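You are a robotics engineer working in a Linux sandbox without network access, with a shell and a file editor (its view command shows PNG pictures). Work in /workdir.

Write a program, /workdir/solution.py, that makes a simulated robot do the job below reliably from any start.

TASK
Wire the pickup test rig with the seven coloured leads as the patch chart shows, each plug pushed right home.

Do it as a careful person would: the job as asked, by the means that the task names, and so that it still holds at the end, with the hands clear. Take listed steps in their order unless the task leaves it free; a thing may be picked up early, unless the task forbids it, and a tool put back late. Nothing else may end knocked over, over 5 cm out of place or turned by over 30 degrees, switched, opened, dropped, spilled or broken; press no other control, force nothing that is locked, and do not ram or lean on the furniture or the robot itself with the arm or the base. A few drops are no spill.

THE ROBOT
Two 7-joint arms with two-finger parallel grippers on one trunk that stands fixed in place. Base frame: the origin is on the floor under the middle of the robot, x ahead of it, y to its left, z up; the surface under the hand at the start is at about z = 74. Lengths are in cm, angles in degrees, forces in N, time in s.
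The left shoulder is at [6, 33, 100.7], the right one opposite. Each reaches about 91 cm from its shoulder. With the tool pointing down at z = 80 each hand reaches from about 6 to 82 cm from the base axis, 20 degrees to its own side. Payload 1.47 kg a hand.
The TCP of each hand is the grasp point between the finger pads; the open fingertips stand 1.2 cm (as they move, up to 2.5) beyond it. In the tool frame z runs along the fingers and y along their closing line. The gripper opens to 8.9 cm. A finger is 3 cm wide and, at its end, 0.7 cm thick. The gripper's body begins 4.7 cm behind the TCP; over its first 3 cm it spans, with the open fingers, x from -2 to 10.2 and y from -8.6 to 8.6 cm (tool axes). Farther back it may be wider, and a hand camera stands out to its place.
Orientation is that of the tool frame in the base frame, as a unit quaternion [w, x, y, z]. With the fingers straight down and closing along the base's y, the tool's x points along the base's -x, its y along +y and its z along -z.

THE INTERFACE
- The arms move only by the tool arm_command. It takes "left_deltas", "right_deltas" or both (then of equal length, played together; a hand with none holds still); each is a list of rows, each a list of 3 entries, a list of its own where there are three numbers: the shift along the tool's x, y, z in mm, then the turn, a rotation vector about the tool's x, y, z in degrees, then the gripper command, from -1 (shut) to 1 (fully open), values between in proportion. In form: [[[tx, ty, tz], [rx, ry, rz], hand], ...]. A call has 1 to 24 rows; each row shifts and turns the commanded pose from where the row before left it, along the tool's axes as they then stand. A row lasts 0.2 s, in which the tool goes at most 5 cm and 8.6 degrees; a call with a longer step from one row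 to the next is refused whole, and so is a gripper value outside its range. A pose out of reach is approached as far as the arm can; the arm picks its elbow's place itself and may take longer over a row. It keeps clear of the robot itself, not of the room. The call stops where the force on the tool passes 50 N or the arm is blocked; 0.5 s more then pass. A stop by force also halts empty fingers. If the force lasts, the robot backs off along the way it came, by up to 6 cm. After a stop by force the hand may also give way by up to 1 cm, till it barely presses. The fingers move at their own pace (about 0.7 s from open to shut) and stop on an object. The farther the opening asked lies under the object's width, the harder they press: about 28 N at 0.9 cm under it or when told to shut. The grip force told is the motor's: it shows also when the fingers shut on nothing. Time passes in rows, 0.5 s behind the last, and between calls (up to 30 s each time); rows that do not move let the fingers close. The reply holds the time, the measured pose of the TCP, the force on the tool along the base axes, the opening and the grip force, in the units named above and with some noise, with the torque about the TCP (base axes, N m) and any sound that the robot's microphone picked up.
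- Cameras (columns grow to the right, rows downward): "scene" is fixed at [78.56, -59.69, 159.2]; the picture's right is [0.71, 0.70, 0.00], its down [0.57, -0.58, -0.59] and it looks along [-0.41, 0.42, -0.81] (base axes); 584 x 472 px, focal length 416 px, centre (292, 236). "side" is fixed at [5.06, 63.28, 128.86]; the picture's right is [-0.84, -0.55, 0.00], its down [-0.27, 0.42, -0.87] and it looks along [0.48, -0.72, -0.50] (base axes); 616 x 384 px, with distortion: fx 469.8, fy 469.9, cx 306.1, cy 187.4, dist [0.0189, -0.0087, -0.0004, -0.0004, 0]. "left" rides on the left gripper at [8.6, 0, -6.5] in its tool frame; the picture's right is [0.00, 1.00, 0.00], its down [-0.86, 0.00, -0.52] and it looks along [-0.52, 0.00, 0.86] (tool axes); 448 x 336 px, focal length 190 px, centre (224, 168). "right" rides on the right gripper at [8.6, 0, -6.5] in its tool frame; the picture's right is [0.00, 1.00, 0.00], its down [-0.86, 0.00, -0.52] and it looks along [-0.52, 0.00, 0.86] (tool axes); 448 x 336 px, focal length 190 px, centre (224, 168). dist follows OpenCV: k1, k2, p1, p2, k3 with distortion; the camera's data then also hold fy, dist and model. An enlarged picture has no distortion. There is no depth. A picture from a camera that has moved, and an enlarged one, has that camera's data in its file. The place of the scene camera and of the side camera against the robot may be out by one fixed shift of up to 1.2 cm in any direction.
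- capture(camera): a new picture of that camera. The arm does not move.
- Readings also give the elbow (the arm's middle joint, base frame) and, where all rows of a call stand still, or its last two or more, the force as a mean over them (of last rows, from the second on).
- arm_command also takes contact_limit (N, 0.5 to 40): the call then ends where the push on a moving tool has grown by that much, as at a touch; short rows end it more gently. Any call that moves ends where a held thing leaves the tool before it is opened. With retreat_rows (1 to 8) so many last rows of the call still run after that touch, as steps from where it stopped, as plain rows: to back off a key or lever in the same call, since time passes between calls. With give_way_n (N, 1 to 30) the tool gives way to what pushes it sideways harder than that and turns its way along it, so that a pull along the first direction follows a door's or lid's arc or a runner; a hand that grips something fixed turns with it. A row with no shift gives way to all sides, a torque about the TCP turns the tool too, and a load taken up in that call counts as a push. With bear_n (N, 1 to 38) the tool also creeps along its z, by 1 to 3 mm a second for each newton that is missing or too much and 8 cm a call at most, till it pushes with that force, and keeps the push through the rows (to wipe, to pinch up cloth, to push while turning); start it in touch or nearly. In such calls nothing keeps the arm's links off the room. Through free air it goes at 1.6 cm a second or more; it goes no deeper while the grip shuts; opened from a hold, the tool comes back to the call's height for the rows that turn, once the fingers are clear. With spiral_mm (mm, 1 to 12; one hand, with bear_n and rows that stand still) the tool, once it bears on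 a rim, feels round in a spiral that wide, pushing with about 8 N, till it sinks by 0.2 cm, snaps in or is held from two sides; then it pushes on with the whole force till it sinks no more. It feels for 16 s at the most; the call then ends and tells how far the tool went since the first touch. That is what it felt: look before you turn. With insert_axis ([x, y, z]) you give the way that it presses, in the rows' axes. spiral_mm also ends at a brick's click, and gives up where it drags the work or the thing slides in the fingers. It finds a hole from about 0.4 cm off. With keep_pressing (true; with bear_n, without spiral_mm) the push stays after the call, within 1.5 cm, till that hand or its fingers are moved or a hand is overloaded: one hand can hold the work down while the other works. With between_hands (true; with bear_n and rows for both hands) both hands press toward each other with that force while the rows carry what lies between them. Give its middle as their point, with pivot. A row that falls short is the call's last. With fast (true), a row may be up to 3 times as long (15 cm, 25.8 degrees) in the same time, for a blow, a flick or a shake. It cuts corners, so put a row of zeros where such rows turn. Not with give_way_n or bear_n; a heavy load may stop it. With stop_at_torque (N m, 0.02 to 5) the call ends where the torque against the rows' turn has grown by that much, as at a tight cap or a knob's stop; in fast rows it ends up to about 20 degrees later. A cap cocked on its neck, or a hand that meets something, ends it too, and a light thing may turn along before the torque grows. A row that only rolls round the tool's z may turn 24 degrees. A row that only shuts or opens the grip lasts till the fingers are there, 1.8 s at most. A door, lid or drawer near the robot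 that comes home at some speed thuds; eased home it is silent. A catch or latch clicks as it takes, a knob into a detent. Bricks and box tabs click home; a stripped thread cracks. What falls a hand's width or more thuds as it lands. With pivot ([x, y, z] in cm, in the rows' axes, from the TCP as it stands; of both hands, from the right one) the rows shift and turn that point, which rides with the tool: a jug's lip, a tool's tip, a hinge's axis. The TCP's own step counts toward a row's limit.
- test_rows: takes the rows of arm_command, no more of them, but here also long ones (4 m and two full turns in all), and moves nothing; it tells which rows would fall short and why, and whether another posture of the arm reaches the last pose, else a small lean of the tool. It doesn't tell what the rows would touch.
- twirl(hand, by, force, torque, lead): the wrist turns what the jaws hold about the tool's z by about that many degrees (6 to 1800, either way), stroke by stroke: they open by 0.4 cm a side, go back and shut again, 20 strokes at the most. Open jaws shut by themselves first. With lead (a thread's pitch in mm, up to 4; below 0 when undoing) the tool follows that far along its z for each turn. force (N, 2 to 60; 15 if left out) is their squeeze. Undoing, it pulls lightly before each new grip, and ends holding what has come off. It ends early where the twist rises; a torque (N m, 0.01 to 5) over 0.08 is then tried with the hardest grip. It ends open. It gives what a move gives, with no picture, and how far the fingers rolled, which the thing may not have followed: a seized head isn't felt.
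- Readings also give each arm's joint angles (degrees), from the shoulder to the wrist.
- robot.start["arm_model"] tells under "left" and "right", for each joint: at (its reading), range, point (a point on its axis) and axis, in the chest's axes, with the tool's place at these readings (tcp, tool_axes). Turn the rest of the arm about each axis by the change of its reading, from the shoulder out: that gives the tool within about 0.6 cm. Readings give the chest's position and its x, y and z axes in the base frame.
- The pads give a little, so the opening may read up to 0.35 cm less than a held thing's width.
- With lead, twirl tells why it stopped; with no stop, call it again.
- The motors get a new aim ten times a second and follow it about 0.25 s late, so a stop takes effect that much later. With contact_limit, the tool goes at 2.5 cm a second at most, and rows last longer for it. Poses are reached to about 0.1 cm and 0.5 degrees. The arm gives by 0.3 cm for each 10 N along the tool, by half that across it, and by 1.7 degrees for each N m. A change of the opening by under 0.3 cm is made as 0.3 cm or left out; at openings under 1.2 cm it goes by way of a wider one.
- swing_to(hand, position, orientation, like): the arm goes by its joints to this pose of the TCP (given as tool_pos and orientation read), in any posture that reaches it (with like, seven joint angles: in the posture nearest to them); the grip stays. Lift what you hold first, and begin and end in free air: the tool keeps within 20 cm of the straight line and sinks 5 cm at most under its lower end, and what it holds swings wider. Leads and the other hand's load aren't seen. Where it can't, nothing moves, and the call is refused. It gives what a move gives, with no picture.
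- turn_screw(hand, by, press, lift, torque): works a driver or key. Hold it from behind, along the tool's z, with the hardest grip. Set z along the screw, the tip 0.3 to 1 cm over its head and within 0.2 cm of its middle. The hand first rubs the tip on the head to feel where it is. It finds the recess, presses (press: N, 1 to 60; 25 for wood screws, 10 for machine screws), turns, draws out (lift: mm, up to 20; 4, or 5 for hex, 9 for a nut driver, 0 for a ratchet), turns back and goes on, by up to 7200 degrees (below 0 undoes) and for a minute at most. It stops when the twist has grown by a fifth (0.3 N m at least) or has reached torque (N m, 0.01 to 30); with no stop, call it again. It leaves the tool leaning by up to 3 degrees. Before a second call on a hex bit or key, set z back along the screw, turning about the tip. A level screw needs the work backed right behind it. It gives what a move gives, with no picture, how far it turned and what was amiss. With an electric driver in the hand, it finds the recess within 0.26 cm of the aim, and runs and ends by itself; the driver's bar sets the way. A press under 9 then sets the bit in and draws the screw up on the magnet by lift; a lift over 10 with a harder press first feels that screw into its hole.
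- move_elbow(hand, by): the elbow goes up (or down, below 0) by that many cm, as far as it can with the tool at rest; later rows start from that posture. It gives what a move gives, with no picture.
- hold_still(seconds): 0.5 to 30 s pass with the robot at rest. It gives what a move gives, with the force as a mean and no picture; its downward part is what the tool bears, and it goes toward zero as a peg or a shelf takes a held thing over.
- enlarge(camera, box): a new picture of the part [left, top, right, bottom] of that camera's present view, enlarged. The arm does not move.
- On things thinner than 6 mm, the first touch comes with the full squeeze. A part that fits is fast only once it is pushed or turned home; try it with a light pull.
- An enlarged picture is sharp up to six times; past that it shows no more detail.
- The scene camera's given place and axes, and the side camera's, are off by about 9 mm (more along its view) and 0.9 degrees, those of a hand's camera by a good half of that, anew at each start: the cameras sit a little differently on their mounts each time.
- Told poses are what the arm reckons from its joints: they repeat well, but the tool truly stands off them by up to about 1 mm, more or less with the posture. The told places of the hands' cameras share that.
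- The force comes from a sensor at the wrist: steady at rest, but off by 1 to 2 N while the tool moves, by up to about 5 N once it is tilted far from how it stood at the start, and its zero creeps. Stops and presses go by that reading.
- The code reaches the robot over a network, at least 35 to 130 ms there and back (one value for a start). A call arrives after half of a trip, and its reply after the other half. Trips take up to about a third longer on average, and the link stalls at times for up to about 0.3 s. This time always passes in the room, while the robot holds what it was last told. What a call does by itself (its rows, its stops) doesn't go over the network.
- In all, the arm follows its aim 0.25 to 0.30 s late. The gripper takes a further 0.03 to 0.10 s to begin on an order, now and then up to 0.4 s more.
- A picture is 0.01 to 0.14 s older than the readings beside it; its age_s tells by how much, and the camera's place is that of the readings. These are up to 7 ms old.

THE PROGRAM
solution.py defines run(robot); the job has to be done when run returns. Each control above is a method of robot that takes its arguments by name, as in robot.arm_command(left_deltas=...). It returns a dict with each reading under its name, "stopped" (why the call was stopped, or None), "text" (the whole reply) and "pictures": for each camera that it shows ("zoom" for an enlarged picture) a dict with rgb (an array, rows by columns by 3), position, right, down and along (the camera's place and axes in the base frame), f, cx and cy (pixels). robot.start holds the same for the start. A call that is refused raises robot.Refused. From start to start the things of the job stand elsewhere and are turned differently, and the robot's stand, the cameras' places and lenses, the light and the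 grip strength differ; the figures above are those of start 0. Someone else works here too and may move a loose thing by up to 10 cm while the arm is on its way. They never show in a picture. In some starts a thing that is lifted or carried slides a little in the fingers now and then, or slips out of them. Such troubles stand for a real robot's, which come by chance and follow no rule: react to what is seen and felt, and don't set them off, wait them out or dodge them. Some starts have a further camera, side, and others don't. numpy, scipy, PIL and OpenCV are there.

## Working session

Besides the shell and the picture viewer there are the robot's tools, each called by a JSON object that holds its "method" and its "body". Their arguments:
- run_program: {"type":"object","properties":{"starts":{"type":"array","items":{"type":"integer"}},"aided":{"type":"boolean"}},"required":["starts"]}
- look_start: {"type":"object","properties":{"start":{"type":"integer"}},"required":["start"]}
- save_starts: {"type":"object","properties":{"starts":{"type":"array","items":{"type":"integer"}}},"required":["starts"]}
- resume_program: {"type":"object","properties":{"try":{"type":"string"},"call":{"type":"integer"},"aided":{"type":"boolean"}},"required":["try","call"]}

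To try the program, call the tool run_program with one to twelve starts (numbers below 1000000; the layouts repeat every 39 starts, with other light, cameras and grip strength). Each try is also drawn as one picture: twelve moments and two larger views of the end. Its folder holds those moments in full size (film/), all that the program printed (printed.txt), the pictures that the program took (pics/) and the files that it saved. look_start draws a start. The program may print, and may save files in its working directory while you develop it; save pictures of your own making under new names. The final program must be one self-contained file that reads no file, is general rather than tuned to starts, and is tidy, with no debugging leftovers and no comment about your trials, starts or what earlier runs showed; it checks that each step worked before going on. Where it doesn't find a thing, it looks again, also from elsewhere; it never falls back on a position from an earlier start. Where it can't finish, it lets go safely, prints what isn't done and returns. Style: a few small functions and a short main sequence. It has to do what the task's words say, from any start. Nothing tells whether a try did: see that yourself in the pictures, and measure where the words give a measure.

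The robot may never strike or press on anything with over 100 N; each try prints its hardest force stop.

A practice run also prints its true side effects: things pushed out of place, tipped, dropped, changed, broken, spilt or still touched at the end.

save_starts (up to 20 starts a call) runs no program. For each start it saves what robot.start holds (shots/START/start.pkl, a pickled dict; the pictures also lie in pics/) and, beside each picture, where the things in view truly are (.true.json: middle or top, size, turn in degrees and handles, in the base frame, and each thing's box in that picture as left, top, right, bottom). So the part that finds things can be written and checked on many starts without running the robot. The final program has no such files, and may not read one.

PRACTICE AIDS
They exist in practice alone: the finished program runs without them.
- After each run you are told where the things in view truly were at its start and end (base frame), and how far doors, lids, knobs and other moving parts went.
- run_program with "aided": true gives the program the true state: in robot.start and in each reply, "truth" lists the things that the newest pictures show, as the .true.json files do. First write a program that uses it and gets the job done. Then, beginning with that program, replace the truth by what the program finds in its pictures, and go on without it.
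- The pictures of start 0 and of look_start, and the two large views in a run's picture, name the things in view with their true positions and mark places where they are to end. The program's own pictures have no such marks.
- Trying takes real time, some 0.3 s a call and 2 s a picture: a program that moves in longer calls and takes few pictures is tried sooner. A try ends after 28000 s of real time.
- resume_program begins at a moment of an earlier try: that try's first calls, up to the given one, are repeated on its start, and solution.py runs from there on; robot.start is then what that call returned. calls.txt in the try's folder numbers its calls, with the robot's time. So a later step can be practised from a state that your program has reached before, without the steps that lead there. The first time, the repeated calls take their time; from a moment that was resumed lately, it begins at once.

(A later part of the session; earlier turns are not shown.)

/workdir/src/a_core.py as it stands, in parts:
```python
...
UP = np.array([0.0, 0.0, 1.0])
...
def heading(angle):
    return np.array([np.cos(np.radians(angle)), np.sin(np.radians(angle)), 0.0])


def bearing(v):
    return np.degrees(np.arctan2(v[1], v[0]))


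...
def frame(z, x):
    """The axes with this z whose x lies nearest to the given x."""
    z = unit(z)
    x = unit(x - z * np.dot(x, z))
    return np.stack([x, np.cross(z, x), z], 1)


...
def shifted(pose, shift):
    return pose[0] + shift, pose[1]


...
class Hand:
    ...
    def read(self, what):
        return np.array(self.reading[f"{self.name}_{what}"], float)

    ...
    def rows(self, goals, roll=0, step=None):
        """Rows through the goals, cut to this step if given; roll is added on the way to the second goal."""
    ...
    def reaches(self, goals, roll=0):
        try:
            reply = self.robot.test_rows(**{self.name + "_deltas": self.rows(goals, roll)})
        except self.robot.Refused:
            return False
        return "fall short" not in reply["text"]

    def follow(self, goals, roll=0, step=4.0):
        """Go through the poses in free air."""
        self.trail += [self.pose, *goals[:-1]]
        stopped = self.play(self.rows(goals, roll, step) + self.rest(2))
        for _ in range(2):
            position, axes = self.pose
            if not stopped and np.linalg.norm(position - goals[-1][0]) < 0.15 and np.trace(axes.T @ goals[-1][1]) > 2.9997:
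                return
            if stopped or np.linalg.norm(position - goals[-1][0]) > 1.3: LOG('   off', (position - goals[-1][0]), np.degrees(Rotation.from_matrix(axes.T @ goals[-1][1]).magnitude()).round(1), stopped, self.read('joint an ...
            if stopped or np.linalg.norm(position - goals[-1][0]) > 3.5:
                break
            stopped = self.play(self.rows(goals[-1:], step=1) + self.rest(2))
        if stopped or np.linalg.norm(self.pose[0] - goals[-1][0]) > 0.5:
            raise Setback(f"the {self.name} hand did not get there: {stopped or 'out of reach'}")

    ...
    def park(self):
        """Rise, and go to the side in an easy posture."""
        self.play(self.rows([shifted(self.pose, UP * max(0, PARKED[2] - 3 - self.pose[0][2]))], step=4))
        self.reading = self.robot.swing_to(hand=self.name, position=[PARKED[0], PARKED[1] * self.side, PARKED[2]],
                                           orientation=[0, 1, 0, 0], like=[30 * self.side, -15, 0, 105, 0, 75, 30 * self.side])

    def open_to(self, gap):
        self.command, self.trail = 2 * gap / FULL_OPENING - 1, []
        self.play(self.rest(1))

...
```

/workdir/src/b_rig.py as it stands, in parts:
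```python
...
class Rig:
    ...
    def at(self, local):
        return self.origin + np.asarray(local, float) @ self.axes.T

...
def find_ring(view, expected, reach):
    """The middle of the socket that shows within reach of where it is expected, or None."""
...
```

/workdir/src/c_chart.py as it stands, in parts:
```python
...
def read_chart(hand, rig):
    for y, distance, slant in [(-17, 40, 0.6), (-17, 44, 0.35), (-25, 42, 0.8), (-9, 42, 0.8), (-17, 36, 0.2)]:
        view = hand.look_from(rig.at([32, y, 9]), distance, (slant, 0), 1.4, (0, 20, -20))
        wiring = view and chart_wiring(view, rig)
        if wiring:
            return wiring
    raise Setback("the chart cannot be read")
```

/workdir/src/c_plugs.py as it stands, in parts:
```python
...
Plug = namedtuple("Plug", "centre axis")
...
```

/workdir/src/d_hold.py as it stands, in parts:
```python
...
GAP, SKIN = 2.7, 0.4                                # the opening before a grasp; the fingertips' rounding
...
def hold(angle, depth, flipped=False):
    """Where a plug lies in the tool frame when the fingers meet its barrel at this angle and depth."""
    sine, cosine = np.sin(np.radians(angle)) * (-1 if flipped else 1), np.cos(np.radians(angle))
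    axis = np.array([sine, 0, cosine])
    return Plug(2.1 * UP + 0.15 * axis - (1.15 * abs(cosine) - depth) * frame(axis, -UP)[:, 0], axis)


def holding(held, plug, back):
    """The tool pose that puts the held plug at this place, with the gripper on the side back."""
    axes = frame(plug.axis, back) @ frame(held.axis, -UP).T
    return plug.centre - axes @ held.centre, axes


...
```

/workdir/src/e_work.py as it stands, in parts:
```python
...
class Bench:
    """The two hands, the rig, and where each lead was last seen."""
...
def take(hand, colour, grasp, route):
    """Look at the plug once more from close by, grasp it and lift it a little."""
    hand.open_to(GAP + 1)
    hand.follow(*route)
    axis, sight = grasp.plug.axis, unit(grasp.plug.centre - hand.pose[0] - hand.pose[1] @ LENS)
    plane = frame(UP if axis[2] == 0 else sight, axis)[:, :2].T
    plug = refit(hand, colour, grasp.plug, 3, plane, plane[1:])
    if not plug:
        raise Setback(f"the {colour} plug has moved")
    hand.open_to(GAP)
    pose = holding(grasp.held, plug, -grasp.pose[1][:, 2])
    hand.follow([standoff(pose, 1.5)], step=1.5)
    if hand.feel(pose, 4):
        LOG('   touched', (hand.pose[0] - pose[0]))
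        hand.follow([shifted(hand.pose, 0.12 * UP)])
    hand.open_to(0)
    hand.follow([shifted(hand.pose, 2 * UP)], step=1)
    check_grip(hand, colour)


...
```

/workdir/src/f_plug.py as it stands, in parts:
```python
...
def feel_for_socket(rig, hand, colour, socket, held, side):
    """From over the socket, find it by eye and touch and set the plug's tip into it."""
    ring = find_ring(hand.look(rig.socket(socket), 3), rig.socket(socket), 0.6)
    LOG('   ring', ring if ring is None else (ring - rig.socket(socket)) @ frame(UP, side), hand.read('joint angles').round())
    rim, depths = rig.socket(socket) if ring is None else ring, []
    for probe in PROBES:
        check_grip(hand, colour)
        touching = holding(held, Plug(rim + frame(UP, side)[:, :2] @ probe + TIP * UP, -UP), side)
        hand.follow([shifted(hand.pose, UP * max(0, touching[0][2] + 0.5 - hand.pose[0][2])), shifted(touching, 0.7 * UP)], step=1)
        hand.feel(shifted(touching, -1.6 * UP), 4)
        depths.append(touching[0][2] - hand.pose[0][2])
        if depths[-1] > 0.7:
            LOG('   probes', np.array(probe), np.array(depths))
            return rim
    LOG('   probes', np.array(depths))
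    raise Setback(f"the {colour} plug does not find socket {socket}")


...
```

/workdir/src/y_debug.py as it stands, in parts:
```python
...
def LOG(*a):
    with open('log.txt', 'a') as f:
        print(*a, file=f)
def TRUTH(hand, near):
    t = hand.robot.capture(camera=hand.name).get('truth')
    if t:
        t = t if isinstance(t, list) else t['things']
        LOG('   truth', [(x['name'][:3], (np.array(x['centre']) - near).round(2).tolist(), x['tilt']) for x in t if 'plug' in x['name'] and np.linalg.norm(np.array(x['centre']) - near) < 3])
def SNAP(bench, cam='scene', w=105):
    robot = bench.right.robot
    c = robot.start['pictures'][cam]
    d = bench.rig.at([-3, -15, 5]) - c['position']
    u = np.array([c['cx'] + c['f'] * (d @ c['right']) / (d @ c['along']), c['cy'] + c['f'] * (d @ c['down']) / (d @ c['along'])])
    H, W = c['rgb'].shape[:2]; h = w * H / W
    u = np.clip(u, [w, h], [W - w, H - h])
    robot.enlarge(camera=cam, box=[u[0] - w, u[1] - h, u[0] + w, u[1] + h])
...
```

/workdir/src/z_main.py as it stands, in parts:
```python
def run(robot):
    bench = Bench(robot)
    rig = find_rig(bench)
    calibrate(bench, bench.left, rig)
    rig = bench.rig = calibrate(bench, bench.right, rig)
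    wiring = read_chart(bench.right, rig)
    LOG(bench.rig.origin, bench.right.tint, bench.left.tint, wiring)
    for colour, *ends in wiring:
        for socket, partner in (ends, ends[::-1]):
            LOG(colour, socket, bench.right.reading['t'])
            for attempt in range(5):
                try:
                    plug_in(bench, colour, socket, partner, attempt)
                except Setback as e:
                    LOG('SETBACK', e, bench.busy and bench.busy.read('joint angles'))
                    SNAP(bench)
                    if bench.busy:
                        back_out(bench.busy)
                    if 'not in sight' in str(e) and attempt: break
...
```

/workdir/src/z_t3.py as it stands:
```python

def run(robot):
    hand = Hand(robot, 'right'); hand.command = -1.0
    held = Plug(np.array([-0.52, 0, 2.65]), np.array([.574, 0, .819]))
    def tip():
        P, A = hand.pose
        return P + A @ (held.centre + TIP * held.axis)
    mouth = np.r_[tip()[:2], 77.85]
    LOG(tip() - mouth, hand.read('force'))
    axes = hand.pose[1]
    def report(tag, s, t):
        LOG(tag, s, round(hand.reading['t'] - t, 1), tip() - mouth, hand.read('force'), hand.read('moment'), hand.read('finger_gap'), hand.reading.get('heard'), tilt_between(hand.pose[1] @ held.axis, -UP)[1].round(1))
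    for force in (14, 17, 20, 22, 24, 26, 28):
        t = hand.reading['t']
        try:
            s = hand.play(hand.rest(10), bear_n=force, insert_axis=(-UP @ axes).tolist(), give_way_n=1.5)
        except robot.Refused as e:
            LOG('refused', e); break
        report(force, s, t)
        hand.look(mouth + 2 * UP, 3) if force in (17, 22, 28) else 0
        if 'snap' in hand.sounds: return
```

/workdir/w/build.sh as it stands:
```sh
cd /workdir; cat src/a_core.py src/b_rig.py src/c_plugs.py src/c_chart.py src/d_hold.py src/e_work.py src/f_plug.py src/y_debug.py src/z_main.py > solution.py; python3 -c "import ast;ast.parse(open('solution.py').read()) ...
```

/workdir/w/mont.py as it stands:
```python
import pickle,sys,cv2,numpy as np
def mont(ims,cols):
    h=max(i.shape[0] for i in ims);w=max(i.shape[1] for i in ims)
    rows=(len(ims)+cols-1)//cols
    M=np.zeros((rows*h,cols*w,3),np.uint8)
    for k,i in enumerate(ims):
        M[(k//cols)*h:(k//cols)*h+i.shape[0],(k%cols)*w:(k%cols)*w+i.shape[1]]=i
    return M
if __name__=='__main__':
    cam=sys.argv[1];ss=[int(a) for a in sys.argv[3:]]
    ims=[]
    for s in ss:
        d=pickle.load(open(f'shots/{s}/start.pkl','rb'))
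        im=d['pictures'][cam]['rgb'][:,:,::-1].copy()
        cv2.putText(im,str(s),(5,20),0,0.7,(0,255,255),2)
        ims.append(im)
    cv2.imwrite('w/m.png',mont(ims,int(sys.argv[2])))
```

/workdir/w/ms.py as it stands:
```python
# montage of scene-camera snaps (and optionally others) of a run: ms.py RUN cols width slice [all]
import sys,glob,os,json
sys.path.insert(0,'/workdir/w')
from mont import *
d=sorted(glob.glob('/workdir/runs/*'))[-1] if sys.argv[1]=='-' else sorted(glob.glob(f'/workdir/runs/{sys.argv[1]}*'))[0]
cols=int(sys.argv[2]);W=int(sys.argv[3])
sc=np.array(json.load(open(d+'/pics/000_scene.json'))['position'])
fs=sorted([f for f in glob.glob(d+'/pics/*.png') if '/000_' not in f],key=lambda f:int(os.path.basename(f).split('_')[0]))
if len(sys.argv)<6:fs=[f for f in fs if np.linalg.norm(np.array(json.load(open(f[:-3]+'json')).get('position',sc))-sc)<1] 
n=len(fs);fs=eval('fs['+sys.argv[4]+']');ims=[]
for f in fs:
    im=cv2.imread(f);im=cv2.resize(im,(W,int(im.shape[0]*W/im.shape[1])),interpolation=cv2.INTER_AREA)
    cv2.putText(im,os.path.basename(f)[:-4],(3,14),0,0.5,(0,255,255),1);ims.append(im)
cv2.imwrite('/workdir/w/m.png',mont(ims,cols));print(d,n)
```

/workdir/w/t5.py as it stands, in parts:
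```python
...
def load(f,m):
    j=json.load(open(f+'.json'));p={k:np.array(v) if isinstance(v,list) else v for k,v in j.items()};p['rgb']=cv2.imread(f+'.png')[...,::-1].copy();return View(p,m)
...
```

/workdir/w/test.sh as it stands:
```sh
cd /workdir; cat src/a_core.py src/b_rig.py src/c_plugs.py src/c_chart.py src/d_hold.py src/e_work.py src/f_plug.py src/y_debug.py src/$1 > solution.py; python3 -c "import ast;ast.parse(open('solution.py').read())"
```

```bash
cd /workdir && python3 - <<'E'
s=open('src/y_debug.py').read()
a=s.index('def TRUTH');b=s.index('def SNAP')
s=s[:a]+'''def TRUTH(hand, tag, held):
    if 'truth' not in hand.robot.start: return
    t = hand.robot.capture(camera=hand.name).get('truth')
    t = t if isinstance(t, list) else t['things']
    P, A = hand.pose
    for x in t:
        if 'plug' in x['name'] and np.linalg.norm(np.array(x['centre']) - P - A @ held.centre) < 3:
            want = A @ held.axis
            LOG('   TRUTH', tag, x['centre'], x.get('yaw'), x.get('tilt'), 'off', (np.array(x['centre']) - P - A @ (held.centre + held.axis)) @ frame(want, -A[:, 2]),
                'want tilt', round(np.degrees(np.arccos(-want[2])), 1), 'bearing', round(bearing(want)), 'gap', hand.read('finger_gap'))
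'''+s[b:]
open('src/y_debug.py','w').write(s)
s=open('src/e_work.py').read()
s=s.replace("""    hand.open_to(0)
    hand.follow([shifted(hand.pose, 2 * UP)], step=1)
""","""    TRUTH(hand, 'before', grasp.held)
    hand.open_to(0)
    TRUTH(hand, 'shut', grasp.held)
    hand.follow([shifted(hand.pose, 2 * UP)], step=1)
    TRUTH(hand, 'lifted', grasp.held)
""")
open('src/e_work.py','w').write(s)
s=open('src/f_plug.py').read()
s=s.replace("""    ring = find_ring(hand.look""","""    TRUTH(hand, 'over', held)
    ring = find_ring(hand.look""")
s=s.replace("""        if depths[-1] > 0.7:
""","""        if depths[-1] > 0.7 or len(depths) in (1, 5, 15): TRUTH(hand, 'peck', held)
        if depths[-1] > 0.7:
""")
open('src/f_plug.py','w').write(s)
s=open('src/z_main.py').read()
s=s.replace("wiring = read_chart(bench.right, rig)","wiring = [('red', '3', 'A'), ('blue', '1', 'B')]").replace('range(5)','range(2)')
open('src/z_t3.py','w').write(s)
E
sh w/test.sh z_t3.py
```

```text
(no output)
```

{"method": "run_program", "body": {"starts": [0,11], "aided": true}}

```text
start 0: the program ran to its end; ended at 464 s after 341 calls; force stops 0; side effects: none; picture: runs/028_start0/film.png
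truly, at the start (base frame, cm): green patch lead middle [30.7, 19.5, 74.4]; green plug middle [39.1, 24.6, 74.7], turned -70.0 degrees; green plug middle [40.3, 21.8, 74.7], turned -67.0 degrees; red patch lead middle [32.6, 14.9, 74.3]; red plug middle [42.6, 15.8, 74.7], turned -93.0 degrees; red plug middle [41.8, 11.8, 74.7], turned -96.0 degrees; white patch lead middle [60.1, 26.1, 74.3]; white plug middle [50.8, 29.5, 74.7], turned 82.0 degrees; white plug middle [50.2, 25.4, 74.7], turned 82.0 degrees; purple patch lead middle [65.8, 11.5, 74.3]; purple plug middle [57.4, 16.9, 74.7], turned 69.0 degrees; purple plug middle [55.9, 12.9, 74.7], turned 69.0 degrees; blue patch lead middle [26.7, -38.1, 74.3]; blue plug middle [33.6, -31.0, 74.7], turned -56.0 degrees; blue plug middle [35.9, -34.5, 74.7], turned -56.0 degrees; orange patch lead middle [38.1, -50.1, 74.3]
truly, at the end (base frame, cm): green patch lead middle [31.0, 19.1, 74.3]; green plug middle [39.2, 24.5, 74.7], turned -69.0 degrees; green plug middle [40.6, 21.5, 74.7], turned -64.0 degrees; red patch lead middle [44.7, -0.4, 83.7]; red plug middle [43.0, -6.3, 78.1], turned 60.0 degrees; red plug middle [49.2, 3.8, 78.1], turned 66.0 degrees; white patch lead middle [60.1, 26.1, 74.3]; white plug middle [50.8, 29.5, 74.7], turned 82.0 degrees; white plug middle [50.2, 25.4, 74.7], turned 82.0 degrees; purple patch lead middle [65.8, 11.5, 74.3]; purple plug middle [57.4, 16.9, 74.7], turned 69.0 degrees; purple plug middle [55.9, 12.9, 74.7], turned 69.0 degrees; blue patch lead middle [40.7, -1.2, 80.9]; blue plug middle [43.0, 3.7, 78.1], turned 55.0 degrees; blue plug middle [38.4, 7.4, 74.7], turned -160.0 degrees; orange patch lead middle [38.1, -50.1, 74.3]

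start 11: the program ran to its end; ended at 540 s after 445 calls; force stops 0; side effects: none; picture: runs/028_start11/film.png
truly, at the start (base frame, cm): green patch lead middle [26.6, 36.1, 74.3]; green plug middle [35.5, 40.5, 74.7], turned -76.0 degrees; green plug middle [36.5, 36.4, 74.7], turned -76.0 degrees; red patch lead middle [27.0, 29.0, 74.3]; red plug middle [36.4, 32.0, 74.7], turned -84.0 degrees; red plug middle [36.9, 27.8, 74.7], turned -84.0 degrees; white patch lead middle [57.3, 42.7, 74.3]; white plug middle [47.4, 42.7, 74.7], turned 102.0 degrees; white plug middle [48.3, 38.6, 74.7], turned 102.0 degrees; purple patch lead middle [64.6, 26.2, 74.3]; purple plug middle [56.1, 30.5, 74.7], turned 67.0 degrees; purple plug middle [54.4, 26.6, 74.7], turned 67.0 degrees; blue patch lead middle [25.8, -29.3, 74.3]; blue plug middle [32.3, -21.8, 74.7], turned -53.0 degrees; blue plug middle [34.9, -25.1, 74.7], turned -53.0 degrees; orange patch lead middle [32.1, -38.6, 74.3]
truly, at the end (base frame, cm): green patch lead middle [26.6, 36.1, 74.3]; green plug middle [35.5, 40.5, 74.7], turned -76.0 degrees; green plug middle [36.5, 36.4, 74.7], turned -76.0 degrees; red patch lead middle [42.3, 13.4, 84.0]; red plug middle [38.0, 8.7, 78.1], turned 51.0 degrees; red plug middle [44.2, 18.8, 78.2], turned 155.0 degrees; white patch lead middle [57.3, 42.7, 74.3]; white plug middle [47.4, 42.7, 74.7], turned 102.0 degrees; white plug middle [48.3, 38.6, 74.7], turned 102.0 degrees; purple patch lead middle [64.6, 26.2, 74.3]; purple plug middle [56.1, 30.5, 74.7], turned 67.0 degrees; purple plug middle [54.4, 26.6, 74.7], turned 67.0 degrees; blue patch lead middle [35.7, 13.9, 80.2]; blue plug middle [38.0, 18.7, 78.2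], turned 59.0 degrees; blue plug middle [33.3, 23.0, 74.7], turned -160.0 degrees; orange patch lead middle [32.1, -38.6, 74.3]
```

```bash
cd /workdir; for s in 0 11; do grep -e TRUTH -e probes -e ring -e take -e relay -e SETB runs/028_start$s/log.txt | sed 's/  */ /g' | cut -c1-130; echo; done
```

```text
 relay left 0 -0.2 -1.0 [-1.37 12.21 -3.14] [ 1. -0.04 0. ] [1. 0. 0.] [-0. -0. -1.]
 TRUTH before [42.6, 15.8, 74.7] -93.0 90 off [-0.05 0. 0.11] want tilt 90.0 bearing -2 gap 2.72
 TRUTH shut [42.6, 15.9, 74.7] -92.0 90 off [-0.06 -0.09 0.11] want tilt 90.0 bearing -2 gap 1.39
 TRUTH lifted [42.6, 15.9, 76.7] -92.0 90 off [-0.05 -0.05 0.12] want tilt 90.0 bearing -2 gap 1.39
 take 0.7 [-13.19 -2.02 -3.14] [ 0.15 0.81 -0.57] [-0.52 0. 2.65] 0.57 150 0 [80, 150]
 TRUTH before [30.1, 2.7, 74.7] -11.0 90 off [-0.01 0.06 0.36] want tilt 89.5 bearing 80 gap 2.72
 TRUTH shut [30.1, 2.7, 74.7] -10.0 90 off [-0.02 0.05 0.35] want tilt 89.5 bearing 80 gap 1.39
 TRUTH lifted [30.1, 2.7, 76.7] -10.0 90 off [-0.04 0.03 0.35] want tilt 89.5 bearing 80 gap 1.39
 TRUTH over [43.3, -6.4, 85.1] 60.0 1 off [-0.25 0.11 0. ] want tilt 0.2 bearing 147 gap 1.39
 ring [ 0.24 -0.03 0. ] [ 12. 2. 39. 135. -50. 50. -63.]
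 TRUTH peck [43.1, -6.3, 80.0] 60.0 2 off [-0.24 0.08 -0.03] want tilt 0.2 bearing 179 gap 1.39
 probes [-0.12 0. ] [1.18]
 take 0.1 [-7.24 -6.38 -1.92] [-0.22 0.48 -0.85] [-0.03 0. 2.3 ] 0.57 -90 0 [150, 138, 78, 18, -42, -90]
 TRUTH before [35.2, -2.1, 75.5] -49.0 66 off [-0.1 0.19 -0.02] want tilt 63.7 bearing 136 gap 2.75
 TRUTH shut [35.2, -2.2, 75.5] -48.0 67 off [-0.1 0.12 -0.06] want tilt 63.7 bearing 136 gap 1.39
 TRUTH lifted [35.2, -2.2, 77.5] -48.0 67 off [-0.07 0.08 -0.07] want tilt 63.7 bearing 136 gap 1.39
 TRUTH over [49.1, 3.8, 85.3] 68.0 4 off [-0.17 0.06 -0.04] want tilt 0.2 bearing -179 gap 1.39
 ring [ 0.03 -0.04 -0. ] [ 17. 15. 16. 121. 48. 35. 83.]
 TRUTH peck [49.2, 3.9, 80.2] 67.0 4 off [-0.22 0.01 -0.02] want tilt 0.2 bearing -170 gap 1.39
 probes [-0.12 0. ] [0.99]
 relay right 0 -0.2 -1.0 [-10.12 -35.26 -3.14] [0.83 0.55 0. ] [1. 0. 0.] [-0. 0. -1.]
 TRUTH before [33.6, -31.0, 74.7] -56.0 90 off [-0.04 -0.12 0.2 ] want tilt 90.1 bearing 33 gap 2.69
 TRUTH shut [33.7, -31.1, 74.7] -56.0 90 off [-0.03 0.04 0.23] want tilt 90.1 bearing 33 gap 1.39
 TRUTH lifted [33.7, -31.1, 76.7] -56.0 90 off [-0.05 0.04 0.27] want tilt 90.1 bearing 33 gap 1.39
 take 0.7 [-12.89 8.11 -3.14] [ 0.15 0.8 -0.57] [-0.52 0. 2.65] 0.57 150 0 [79, 150]
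 TRUTH before [30.3, 12.7, 74.7] -11.0 89 off [0. 0.18 0.21] want tilt 90.0 bearing 79 gap 2.75
 TRUTH shut [30.3, 12.7, 74.7] -12.0 89 off [-0.01 0.18 0.21] want tilt 90.0 bearing 79 gap 1.39
 TRUTH lifted [30.3, 12.7, 76.7] -12.0 89 off [-0.01 0.17 0.2 ] want tilt 90.0 bearing 79 gap 1.39
 TRUTH over [43.2, 3.6, 85.2] 57.0 1 off [-0.22 0.16 -0.01] want tilt 0.1 bearing 40 gap 1.39
 ring [ 0.25 -0.03 -0. ] [ 44. 16. 17. 116. -48. 59. -60.]
 TRUTH peck [43.1, 3.7, 80.9] 57.0 1 off [-0.24 0.18 -0.02] want tilt 0.5 bearing -143 gap 1.39
 TRUTH peck [43.0, 3.8, 80.0] 57.0 1 off [-0.23 0.22 -0.01] want tilt 0.1 bearing -76 gap 1.39
 probes [0.08 0. ] [0.27 0.12 1.17]
SETBACK no hand can take the blue lead None
SETBACK no hand can take the blue lead None

 relay left 0 -0.2 -1.0 [-2.7 13.1 -3.14] [ 1. 0.1 -0. ] [1. 0. 0.] [-0. 0. -1.]
 TRUTH before [36.4, 32.0, 74.7] -84.0 90 off [-0. 0.01 -0.09] want tilt 90.1 bearing 6 gap 2.64
 TRUTH shut [36.4, 32.1, 74.7] -84.0 90 off [ 0.02 -0.09 -0.05] want tilt 90.1 bearing 6 gap 1.4
 TRUTH lifted [36.4, 32.1, 76.7] -84.0 90 off [ 0.03 -0.06 -0.03] want tilt 89.8 bearing 6 gap 1.4
 take 1.0 [-12.75 -2.12 -3.14] [ 0.17 0.8 -0.57] [-0.52 0. 2.65] 0.57 150 0 [78, 150]
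 TRUTH before [25.4, 17.6, 74.7] -12.0 90 off [-0.18 -0.13 -0.26] want tilt 90.2 bearing 79 gap 2.68
 TRUTH before [28.0, 16.4, 74.7] 0.0 90 off [-0.22 2.65 -0.94] want tilt 90.2 bearing 79 gap 2.68
 TRUTH shut [25.5, 17.6, 74.7] -11.0 90 off [-0.18 -0.04 -0.24] want tilt 90.2 bearing 79 gap 1.4
 TRUTH shut [28.0, 16.4, 74.7] 0.0 90 off [-0.22 2.65 -0.94] want tilt 90.2 bearing 79 gap 1.4
 TRUTH lifted [25.5, 17.6, 76.7] -11.0 90 off [-0.19 -0.03 -0.25] want tilt 90.2 bearing 79 gap 1.4
 TRUTH over [38.3, 8.7, 85.2] 58.0 1 off [-0.06 -0.02 -0.08] want tilt 0.1 bearing 3 gap 1.4
 ring [0.02 0.05 0. ] [ -50. -53. 104. 112. 19. 54. -100.]
 TRUTH peck [38.3, 8.6, 81.0] 57.0 1 off [-0.13 -0.01 -0.08] want tilt 0.1 bearing 3 gap 1.4
 TRUTH peck [38.1, 8.7, 80.2] 57.0 3 off [-0. -0.03 -0.16] want tilt 0.2 bearing -38 gap 1.4
 probes [0.08 0. ] [0.25 0.2 1.13]
 take -0.3 [-7.62 -8.98 -1.5 ] [-0.45 0.09 -0.89] [-0.03 0. 2.3 ] 0.57 -90 0 [169, 156, 91, 26, -38, -90]
 TRUTH before [29.5, 9.9, 75.8] 65.0 60 off [-0.07 -0.13 0.18] want tilt 62.4 bearing 169 gap 2.68
 TRUTH shut [29.5, 10.0, 75.8] 65.0 60 off [-0.05 0.01 0.21] want tilt 62.2 bearing 169 gap 1.36
 TRUTH lifted [29.5, 10.0, 77.7] 65.0 60 off [-0.02 0.02 0.26] want tilt 62.2 bearing 169 gap 1.36
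 TRUTH over [44.4, 18.7, 85.0] 156.0 3 off [0.07 0.01 0.06] want tilt 0.2 bearing -91 gap 1.4
 ring [-0.06 -0.05 -0. ] [ 36. 24. 15. 110. 42. 26. 103.]
 TRUTH peck [44.4, 18.9, 81.1] 155.0 3 off [ 0. -0.03 -0.03] want tilt 0.3 bearing -106 gap 1.4
 TRUTH peck [44.2, 19.0, 80.8] 156.0 4 off [ 0.01 -0.06 0.01] want tilt 0.2 bearing 41 gap 1.4
 TRUTH peck [44.2, 18.9, 80.2] 155.0 2 off [ 0.01 -0.05 -0.04] want tilt 0.4 bearing 143 gap 1.4
 probes [-0.02 -0.17] [0.09 0.09 0.1 0.04 0.36 0.05 1.01]
 relay right 0 -0.2 -1.0 [ -6.53 -41.17 -3.14] [0.79 0.61 0. ] [1. 0. 0.] [-0. 0. -1.]
 TRUTH before [32.3, -21.8, 74.7] -53.0 90 off [-0.07 -0.15 -0.01] want tilt 90.0 bearing 37 gap 2.68
 TRUTH shut [32.4, -21.9, 74.7] -53.0 90 off [-0.08 -0.01 0.01] want tilt 90.0 bearing 37 gap 1.4
 TRUTH lifted [32.4, -21.9, 76.7] -53.0 90 off [-0.04 0.01 0.02] want tilt 90.2 bearing 37 gap 1.4
 take 0.7 [-13.02 8.06 -3.14] [ 0.14 0.81 -0.57] [-0.52 0. 2.65] 0.57 150 0 [80, 150]
 TRUTH before [25.3, 27.8, 74.7] -10.0 90 off [-0.1 -0.32 -0.27] want tilt 90.0 bearing 79 gap 2.68
 TRUTH shut [25.6, 27.7, 74.7] -12.0 91 off [-0.08 0.02 -0.32] want tilt 90.0 bearing 79 gap 1.4
 TRUTH lifted [25.6, 27.8, 76.8] -12.0 91 off [-0.06 -0.01 -0.23] want tilt 90.0 bearing 79 gap 1.4
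 TRUTH over [38.2, 18.8, 85.2] 59.0 2 off [0.03 0. 0.02] want tilt 0.1 bearing -131 gap 1.4
 ring [-0.02 0.04 0. ] [ 97. 42. -36. 85. -13. 65. -76.]
 TRUTH peck [38.2, 18.6, 81.0] 59.0 1 off [ 0.06 -0.09 0.04] want tilt 0.1 bearing -144 gap 1.4
 TRUTH peck [38.1, 18.7, 80.1] 59.0 2 off [ 0.04 -0.08 0.04] want tilt 0.1 bearing 112 gap 1.4
 probes [0.08 0. ] [ 0.12 -0.01 1.02]
SETBACK no hand can take the blue lead None
SETBACK no hand can take the blue lead None
```

```bash
cd /workdir && cat w/kin.py | head -70; python3 - <<'E'
import pickle,numpy as np
r=pickle.load(open('/workdir/w/rigs.pkl','rb'));print(type(r)); 
np.set_printoptions(precision=0,suppress=True,linewidth=200)
print({k:tuple(np.round(v[:2]).astype(int).tolist()) for k,v in r.items()} if isinstance(r,dict) else r)
E
```

```text
from base import *
class Arm:
    def __init__(s,st,h):
        m=st['arm_model'][h];s.at=np.radians(m['at']);s.lim=np.radians(m['range'])
        o=np.array(st['chest position']);s.pt=np.array(m['point'])+o;s.ax=np.array(m['axis']);s.ax/=np.linalg.norm(s.ax,axis=1)[:,None]
        s.tcp=np.array(m['tcp'])+o;s.R=Ro.from_matrix(np.array(m['tool_axes']).T).as_matrix()
    def fk(s,q):
        Rs=Ro.from_rotvec(s.ax*(q-s.at)[:,None]).as_matrix()
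        R=np.eye(3);t=np.zeros(3);P=[];A=[]
        for i in range(7):
            P.append(R@s.pt[i]+t);A.append(R@s.ax[i])
            t=t+R@(s.pt[i]-Rs[i]@s.pt[i]);R=R@Rs[i]
        return R@s.tcp+t,R@s.R,np.array(P),np.array(A)
    def ik(s,q,p,R,n=40,null=0):
        q=q.copy()
        for k in range(n):
            p0,R0,P,A=s.fk(q)
            e=np.r_[(p-p0)/25,Ro.from_matrix(R@R0.T).as_rotvec()]
            if np.linalg.norm(e)<1e-3:break
            J=np.vstack([np.cross(A,p0-P).T/25,A.T])
            dq=J.T@np.linalg.solve(J@J.T+2e-3*np.eye(6),e)
            q=np.clip(q+dq*min(1,.3/np.abs(dq).max()),s.lim[:,0],s.lim[:,1])
        return q,np.linalg.norm(e)
    def follow(s,q,poses):
        out=[]
        p,R,_,_=s.fk(q)
        for p1,R1 in poses:
            rv=Ro.from_matrix(R.T@R1).as_rotvec();n=int(max(np.linalg.norm(p1-p)/3,np.linalg.norm(rv)/.12))+1;w=0
            for i in range(1,n+1):
                q,e=s.ik(q,p+(p1-p)*i/n,R@Ro.from_rotvec(rv*i/n).as_matrix(),10);w=max(w,e)
            out.append((np.degrees(q).round().astype(int),w));p,R=p1,R1
        return out
def dirv(az):return np.array([np.cos(np.radians(az)),np.sin(np.radians(az)),0])
if __name__=='__main__':
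    st=pickle.load(open('../shots/0/start.pkl','rb'));A=Arm(st,'right')
    qh=np.radians([0,0,0,120,0,60,-70])
    print(A.fk(qh)[:2])
    up=np.array([0,0,1.])
    for sx,sy in[(38,18.7),(43,24.4),(43,-1),(58.8,-1.3),(55,18.4)]:
      for k in(0,3,6):
        S=np.array([sx,sy-5*k,77.8]);G=np.array([sx-10,S[1],76.5]);a=dirv(90)
        Rv=plugR(a,up,90);Rs=plugR(a,up,35);Rn=plugR(-up,dirv(180),35);Rf=plugR(-up,dirv(-80),35);Rm=plugR(-up,dirv(0),35)
        Rm=plugR(dirv(20)-up*1.0,up,35)
        o=A.follow(qh,[(G+up*15,Rv),(G,Rv),(G,Rs),(G+up*8,Rs),(S+[-6,0,8],Rn),(S+[-2,0,3],Rn)])
        o2=A.follow(np.radians(o[3][0]),[(S+[-4,0,15],Rm),(S+[6,-2,20],Rf),(S+[6,-2,3],Rf)])
        print((sx,sy,k),'stage',o[2][0],'near',o[-1][0],'%.2f'%max(w for _,w in o),'far',o2[-1][0],'%.2f'%max(w for _,w in o2))
<class 'dict'>
{0: (42, 3), 1: (53, 3), 2: (48, -2), 3: (54, 9), 4: (48, 14), 5: (43, 18), 6: (44, 13), 7: (48, 14), 8: (54, 3), 9: (48, 13), 10: (52, 14), 11: (38, 19), 12: (53, 8), 13: (48, 14), 14: (58, 0), 15: (43, 23), 16: (53, 9), 17: (52, 13), 18: (48, 2), 19: (54, 18), 20: (48, -2), 21: (55, 18), 22: (48, 11), 23: (48, 19), 24: (59, -1), 25: (43, 24), 26: (58, 6), 27: (43, -1), 28: (52, 11), 29: (51, 8), 30: (54, 11), 31: (51, 8), 32: (52, 14), 33: (55, 9), 34: (48, 20), 35: (52, 17), 36: (60, 8), 37: (43, 14), 38: (48, 8)}
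```

```bash
cd /workdir && cat > src/z_t3.py <<'E'

def pin_hold(angle, depth, flipped):
    held = hold(angle, depth, flipped)
    return Plug(held.centre - (3.25 + 0.8 * abs(np.cos(np.radians(angle)))) * held.axis, held.axis)
DEEP = Plug(np.array([0.7, 0, 1.5]), np.array([0.5736, 0, 0.8192]))

def run(robot):
    bench = Bench(robot); L, R = bench.left, bench.right
    for rx, ry in [(38, 19), (43, 24), (43, -1), (58, -1), (55, 19)]:
        rig = Rig(rx, ry, 77.83, 0)
        for yk in (0, -15, -30):
            out = []
            for flipped in (True, False):
                row = ''
                for p in (70, 90, 110, 130, 150):
                    H = Plug(rig.at([-10, yk + 6, 11]), -UP)
                    pose = holding(pin_hold(90, 0.2, flipped), H, heading(p))
                    top = holding(pin_hold(90, 0.2, flipped), Plug(H.centre + 12 * UP, heading(p)), UP)
                    ok = [roll for roll in (0, 360, -360) if L.reaches([L.pose, top, pose], roll)]
                    row += {0: '0', 360: '+', -360: '-'}[ok[0]] if ok else '.'
                out.append(row)
            LOG((rx, ry, yk), out)
    for (x, y), p, s, flipped in [((35, 10), 110, -100, True), ((35, 10), 130, -130, True), ((45, -20), 130, -100, True), ((29, 26), 100, -100, True), ((40, 0), 110, -100, False)]:
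        try:
            H = Plug(np.array([x, y, 96.0]), -UP)
            pose = holding(pin_hold(90, 0.2, flipped), H, heading(p))
            top = holding(pin_hold(90, 0.2, flipped), Plug(H.centre + 12 * UP, heading(p)), UP)
            L.open_to(0.7); R.open_to(GAP)
            route = L.route(top, [pose]); L.follow(*route); L.follow([pose])
            goal = holding(DEEP, H, heading(s))
            route = R.route(shifted(goal, 10 * heading(s)), [goal])
            LOG((x, y), p, s, flipped, 'route', bool(route), L.read('joint angles').round())
            route = R.route(shifted(goal, 10 * heading(s)))
            R.follow(*route)
            LOG(robot.test_rows(right_deltas=R.rows([goal]))['text'][:300])
            R.follow([goal], step=1)
            LOG(' there', R.pose[0] - goal[0], L.pose[0] - pose[0], R.read('joint angles').round(), R.read('force'))
            robot.enlarge(camera='scene', box=[150, 80, 450, 322])
            R.follow([shifted(goal, 10 * heading(s))])
        except Exception as e:
            LOG('ERR', repr(e))
        R.park(); L.park()
E
sh w/test.sh z_t3.py
```

```text
(no output)
```

{"method": "run_program", "body": {"starts": [0]}}

```text
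start 0: the program ran to its end; ended at 206 s after 538 calls; force stops 0; side effects: none; picture: runs/029_start0/film.png
truly, at the start (base frame, cm): green patch lead middle [30.7, 19.5, 74.4]; green plug middle [39.1, 24.6, 74.7], turned -70.0 degrees; green plug middle [40.3, 21.8, 74.7], turned -67.0 degrees; red patch lead middle [32.6, 14.9, 74.3]; red plug middle [42.6, 15.8, 74.7], turned -93.0 degrees; red plug middle [41.8, 11.8, 74.7], turned -96.0 degrees; white patch lead middle [60.1, 26.1, 74.3]; white plug middle [50.8, 29.5, 74.7], turned 82.0 degrees; white plug middle [50.2, 25.4, 74.7], turned 82.0 degrees; purple patch lead middle [65.8, 11.5, 74.3]; purple plug middle [57.4, 16.9, 74.7], turned 69.0 degrees; purple plug middle [55.9, 12.9, 74.7], turned 69.0 degrees; blue patch lead middle [26.7, -38.1, 74.3]; blue plug middle [33.6, -31.0, 74.7], turned -56.0 degrees; blue plug middle [35.9, -34.5, 74.7], turned -56.0 degrees; orange patch lead middle [38.1, -50.1, 74.3]
truly, at the end (base frame, cm): green patch lead middle [30.7, 19.5, 74.4]; green plug middle [39.1, 24.6, 74.7], turned -70.0 degrees; green plug middle [40.3, 21.8, 74.7], turned -67.0 degrees; red patch lead middle [32.6, 14.9, 74.3]; red plug middle [42.6, 15.8, 74.7], turned -93.0 degrees; red plug middle [41.8, 11.8, 74.7], turned -96.0 degrees; white patch lead middle [60.1, 26.1, 74.3]; white plug middle [50.8, 29.5, 74.7], turned 82.0 degrees; white plug middle [50.2, 25.4, 74.7], turned 82.0 degrees; purple patch lead middle [65.8, 11.5, 74.3]; purple plug middle [57.4, 16.9, 74.7], turned 69.0 degrees; purple plug middle [55.9, 12.9, 74.7], turned 69.0 degrees; blue patch lead middle [26.7, -38.1, 74.3]; blue plug middle [33.6, -31.0, 74.7],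 turned -56.0 degrees; blue plug middle [35.9, -34.5, 74.7], turned -56.0 degrees; orange patch lead middle [38.1, -50.1, 74.3]
```

```bash
cd /workdir; cut -c1-330 runs/029_start0/log.txt;python3 w/ms.py 029 3 600 0:6
```

```text
(38, 19, 0) ['000..', '000..']
(38, 19, -15) ['00...', '00...']
(38, 19, -30) ['000.0', '000+0']
(43, 24, 0) ['0000.', '0000.']
(43, 24, -15) ['00...', '00...']
(43, 24, -30) ['000.0', '000.+']
(43, -1, 0) ['000.0', '000.+']
(43, -1, -15) ['00000', '000++']
(43, -1, -30) ['00000', '0000+']
(58, -1, 0) ['00000', '0000.']
(58, -1, -15) ['00000', '00000']
(58, -1, -30) ['.....', '.....']
(55, 19, 0) ['00000', '00000']
(55, 19, -15) ['00000', '0000.']
(55, 19, -30) ['00000', '0000+']
(35, 10) 110 -100 True route True [  66. -100. -135.  173.  -74.   11.  -61.]
every row is in reach
 there [-0.02  0.01 -0.  ] [-0.04  0.1   0.04] [-33. -38.  73. 131.  78.  56. 100.] [ 0.6 -0.8 -0.5]
(35, 10) 130 -130 True route True [  63. -107. -139.  167. -174.    9.   33.]
every row is in reach
 there [ 0.03  0.08 -0.  ] [-0.01  0.05  0.06] [-30. -59.  74. 133.  81.  51. 136.] [ 0.6 -1.  -1. ]
(45, -20) 130 -100 True route True [ 94.  59. -46. 124.  13. -74.  36.]
every row is in reach
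 there [-0.13  0.   -0.03] [ 0.02  0.04 -0.03] [-24. -20.  24. 139.  49.  63.  74.] [ 0.4 -0.9 -0.5]
(29, 26) 100 -100 True route True [  26.  -94. -110.  164.  -20.   69.  -92.]
every row is in reach
 there [-0.06  0.05 -0.03] [ 0.07 -0.03  0.01] [-44. -48.  93. 109.  82.  54. 119.] [ 0.3 -0.8 -0.4]
(40, 0) 110 -100 False route True [ 42.   1. -20. 159. 130.  78.  15.]
every row is in reach
 there [-0.02  0.05  0.06] [ 0.01 -0.08  0.02] [-24. -26.  55. 137.  65.  52.  92.] [ 0.3 -0.7 -0.4]
/workdir/runs/029_start0 5
```

View /workdir/w/m.png

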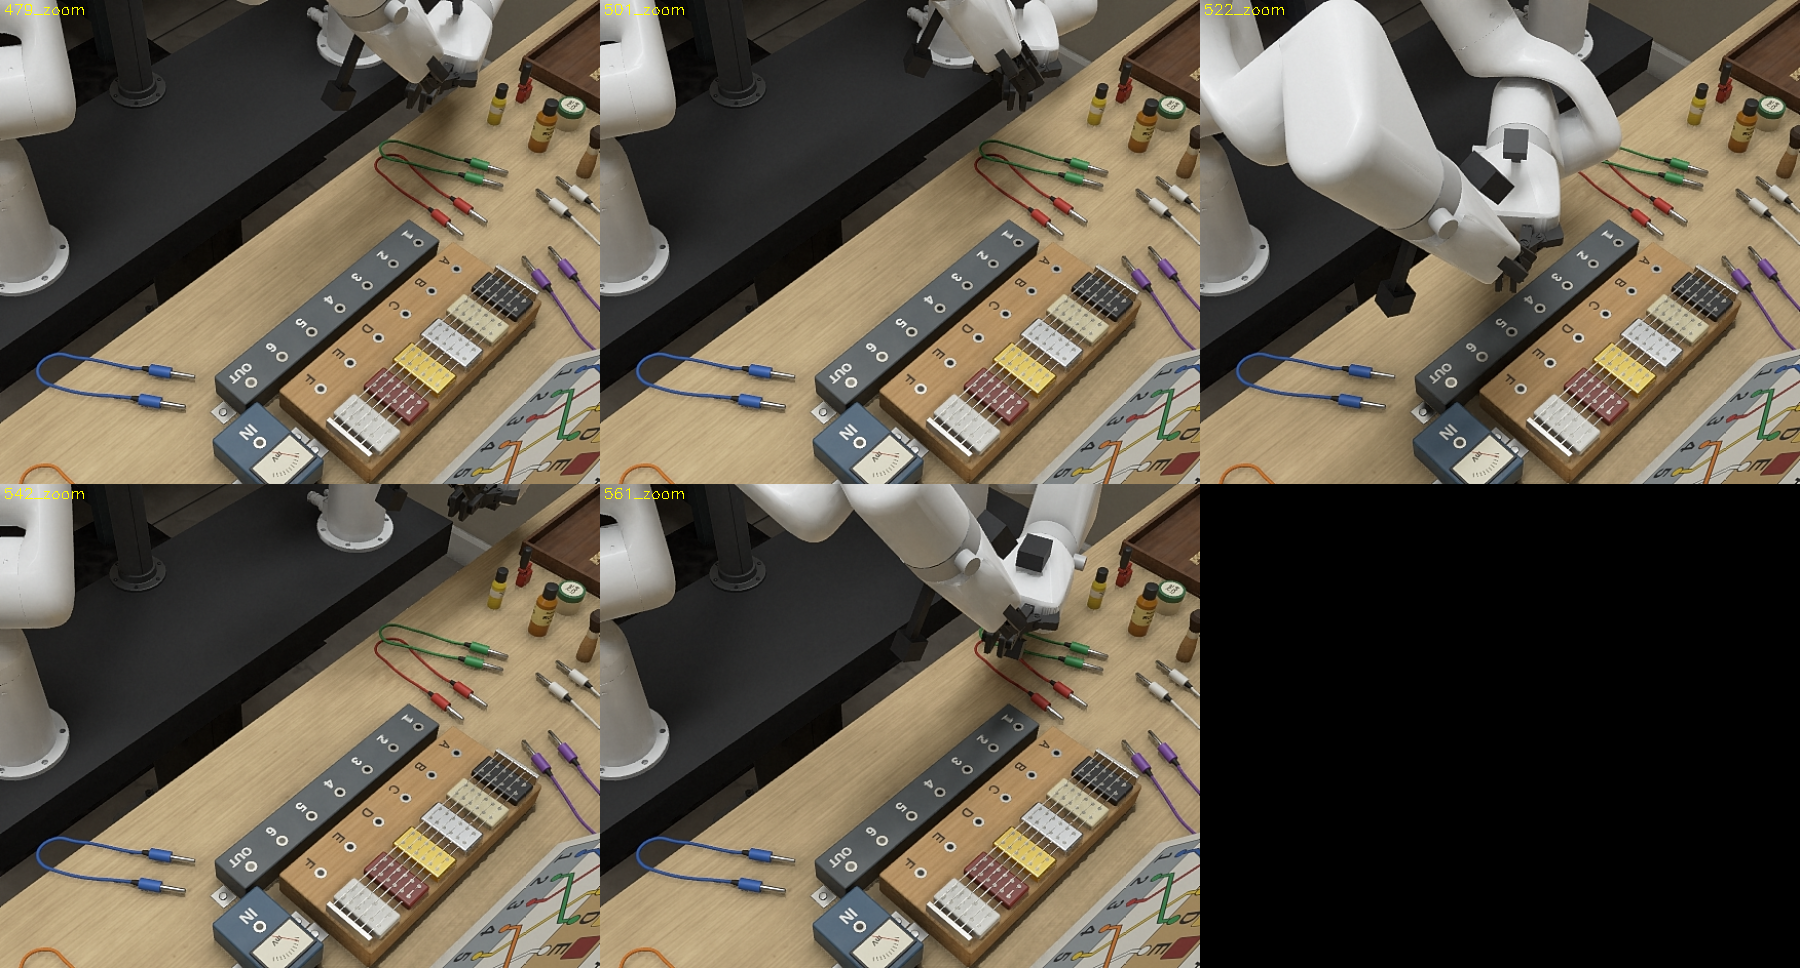

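```bash
cd /workdir && grep -n -A12 'white 6' runs/027_start11/log.txt | cut -c1-120 | tail -9; awk '$2>1500 && $2<1560 && /enlarge/' runs/027_start11/calls.txt | head -5; python3 - <<'E'
import glob,json,os,numpy as np
for r,c in(('027_start11',(49,39)),('027_start0',(30,-14))):
  o=[]
  for f in sorted(glob.glob(f'/workdir/runs/{r}/pics/*zoom.json'),key=lambda f:int(os.path.basename(f).split('_')[0])):
    j=json.load(open(f));p=np.array(j['position'])
    if abs(j['f']-570)<5 and np.linalg.norm(p[:2]-c)<13:o.append(os.path.basename(f).split('_')[0])
  print(r,o)
E
```

```text
218-  plugs [([3.2, -57.7, -3.1], [0.98, 0.19, -0.0]), ([2.3, -53.5, -3.1], [0.99, 0.14, -0.0])] costs []
219- relay right 0 -0.2 -1.0 [  2.28 -53.5   -3.14] [ 0.99  0.14 -0.  ] [1. 0. 0.] [-0.  0. -1.]
220-   refit 0.1 [-0.08 -0.03 -0.15] [ 0.01  0.   -0.  ]
221-   found orange 0.06 0.37 [25.03 11.63 74.84] [0.31 0.95 0.01]
222-   found orange 0.15 0.43 [31.16  6.03 74.84] [ 0.57  0.82 -0.  ]
223-  plugs [([-13.2, -7.2, -3.1], [0.31, 0.95, 0.0]), ([-7.0, -12.8, -3.1], [0.57, 0.82, -0.0])] costs [np.float64(0.7)
224- take 0.7 [ -7.03 -12.77  -3.14] [ 0.46  0.68 -0.57] [-0.52  0.    2.65] 0.57 150 0 [56, 150]
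225-   refit 0.09 [ 0.   -0.    0.11] [ 0.   -0.01 -0.  ]
226-   refit 0.27 [ 0.    0.01 -0.25] [-0.  0.  0.]
1142 1511.7 s enlarge
1143 1511.8 s enlarge
1150 1521.9 s enlarge
1153 1524.8 s enlarge
1162 1529.5 s enlarge
027_start11 ['102', '814', '1175', '1204', '1234', '1264', '1294', '1567']
027_start0 ['127', '238', '660', '800', '809', '1051', '1169', '1201', '1501', '1511', '1705', '1789', '1798', '1839', '1878', '1910']
```

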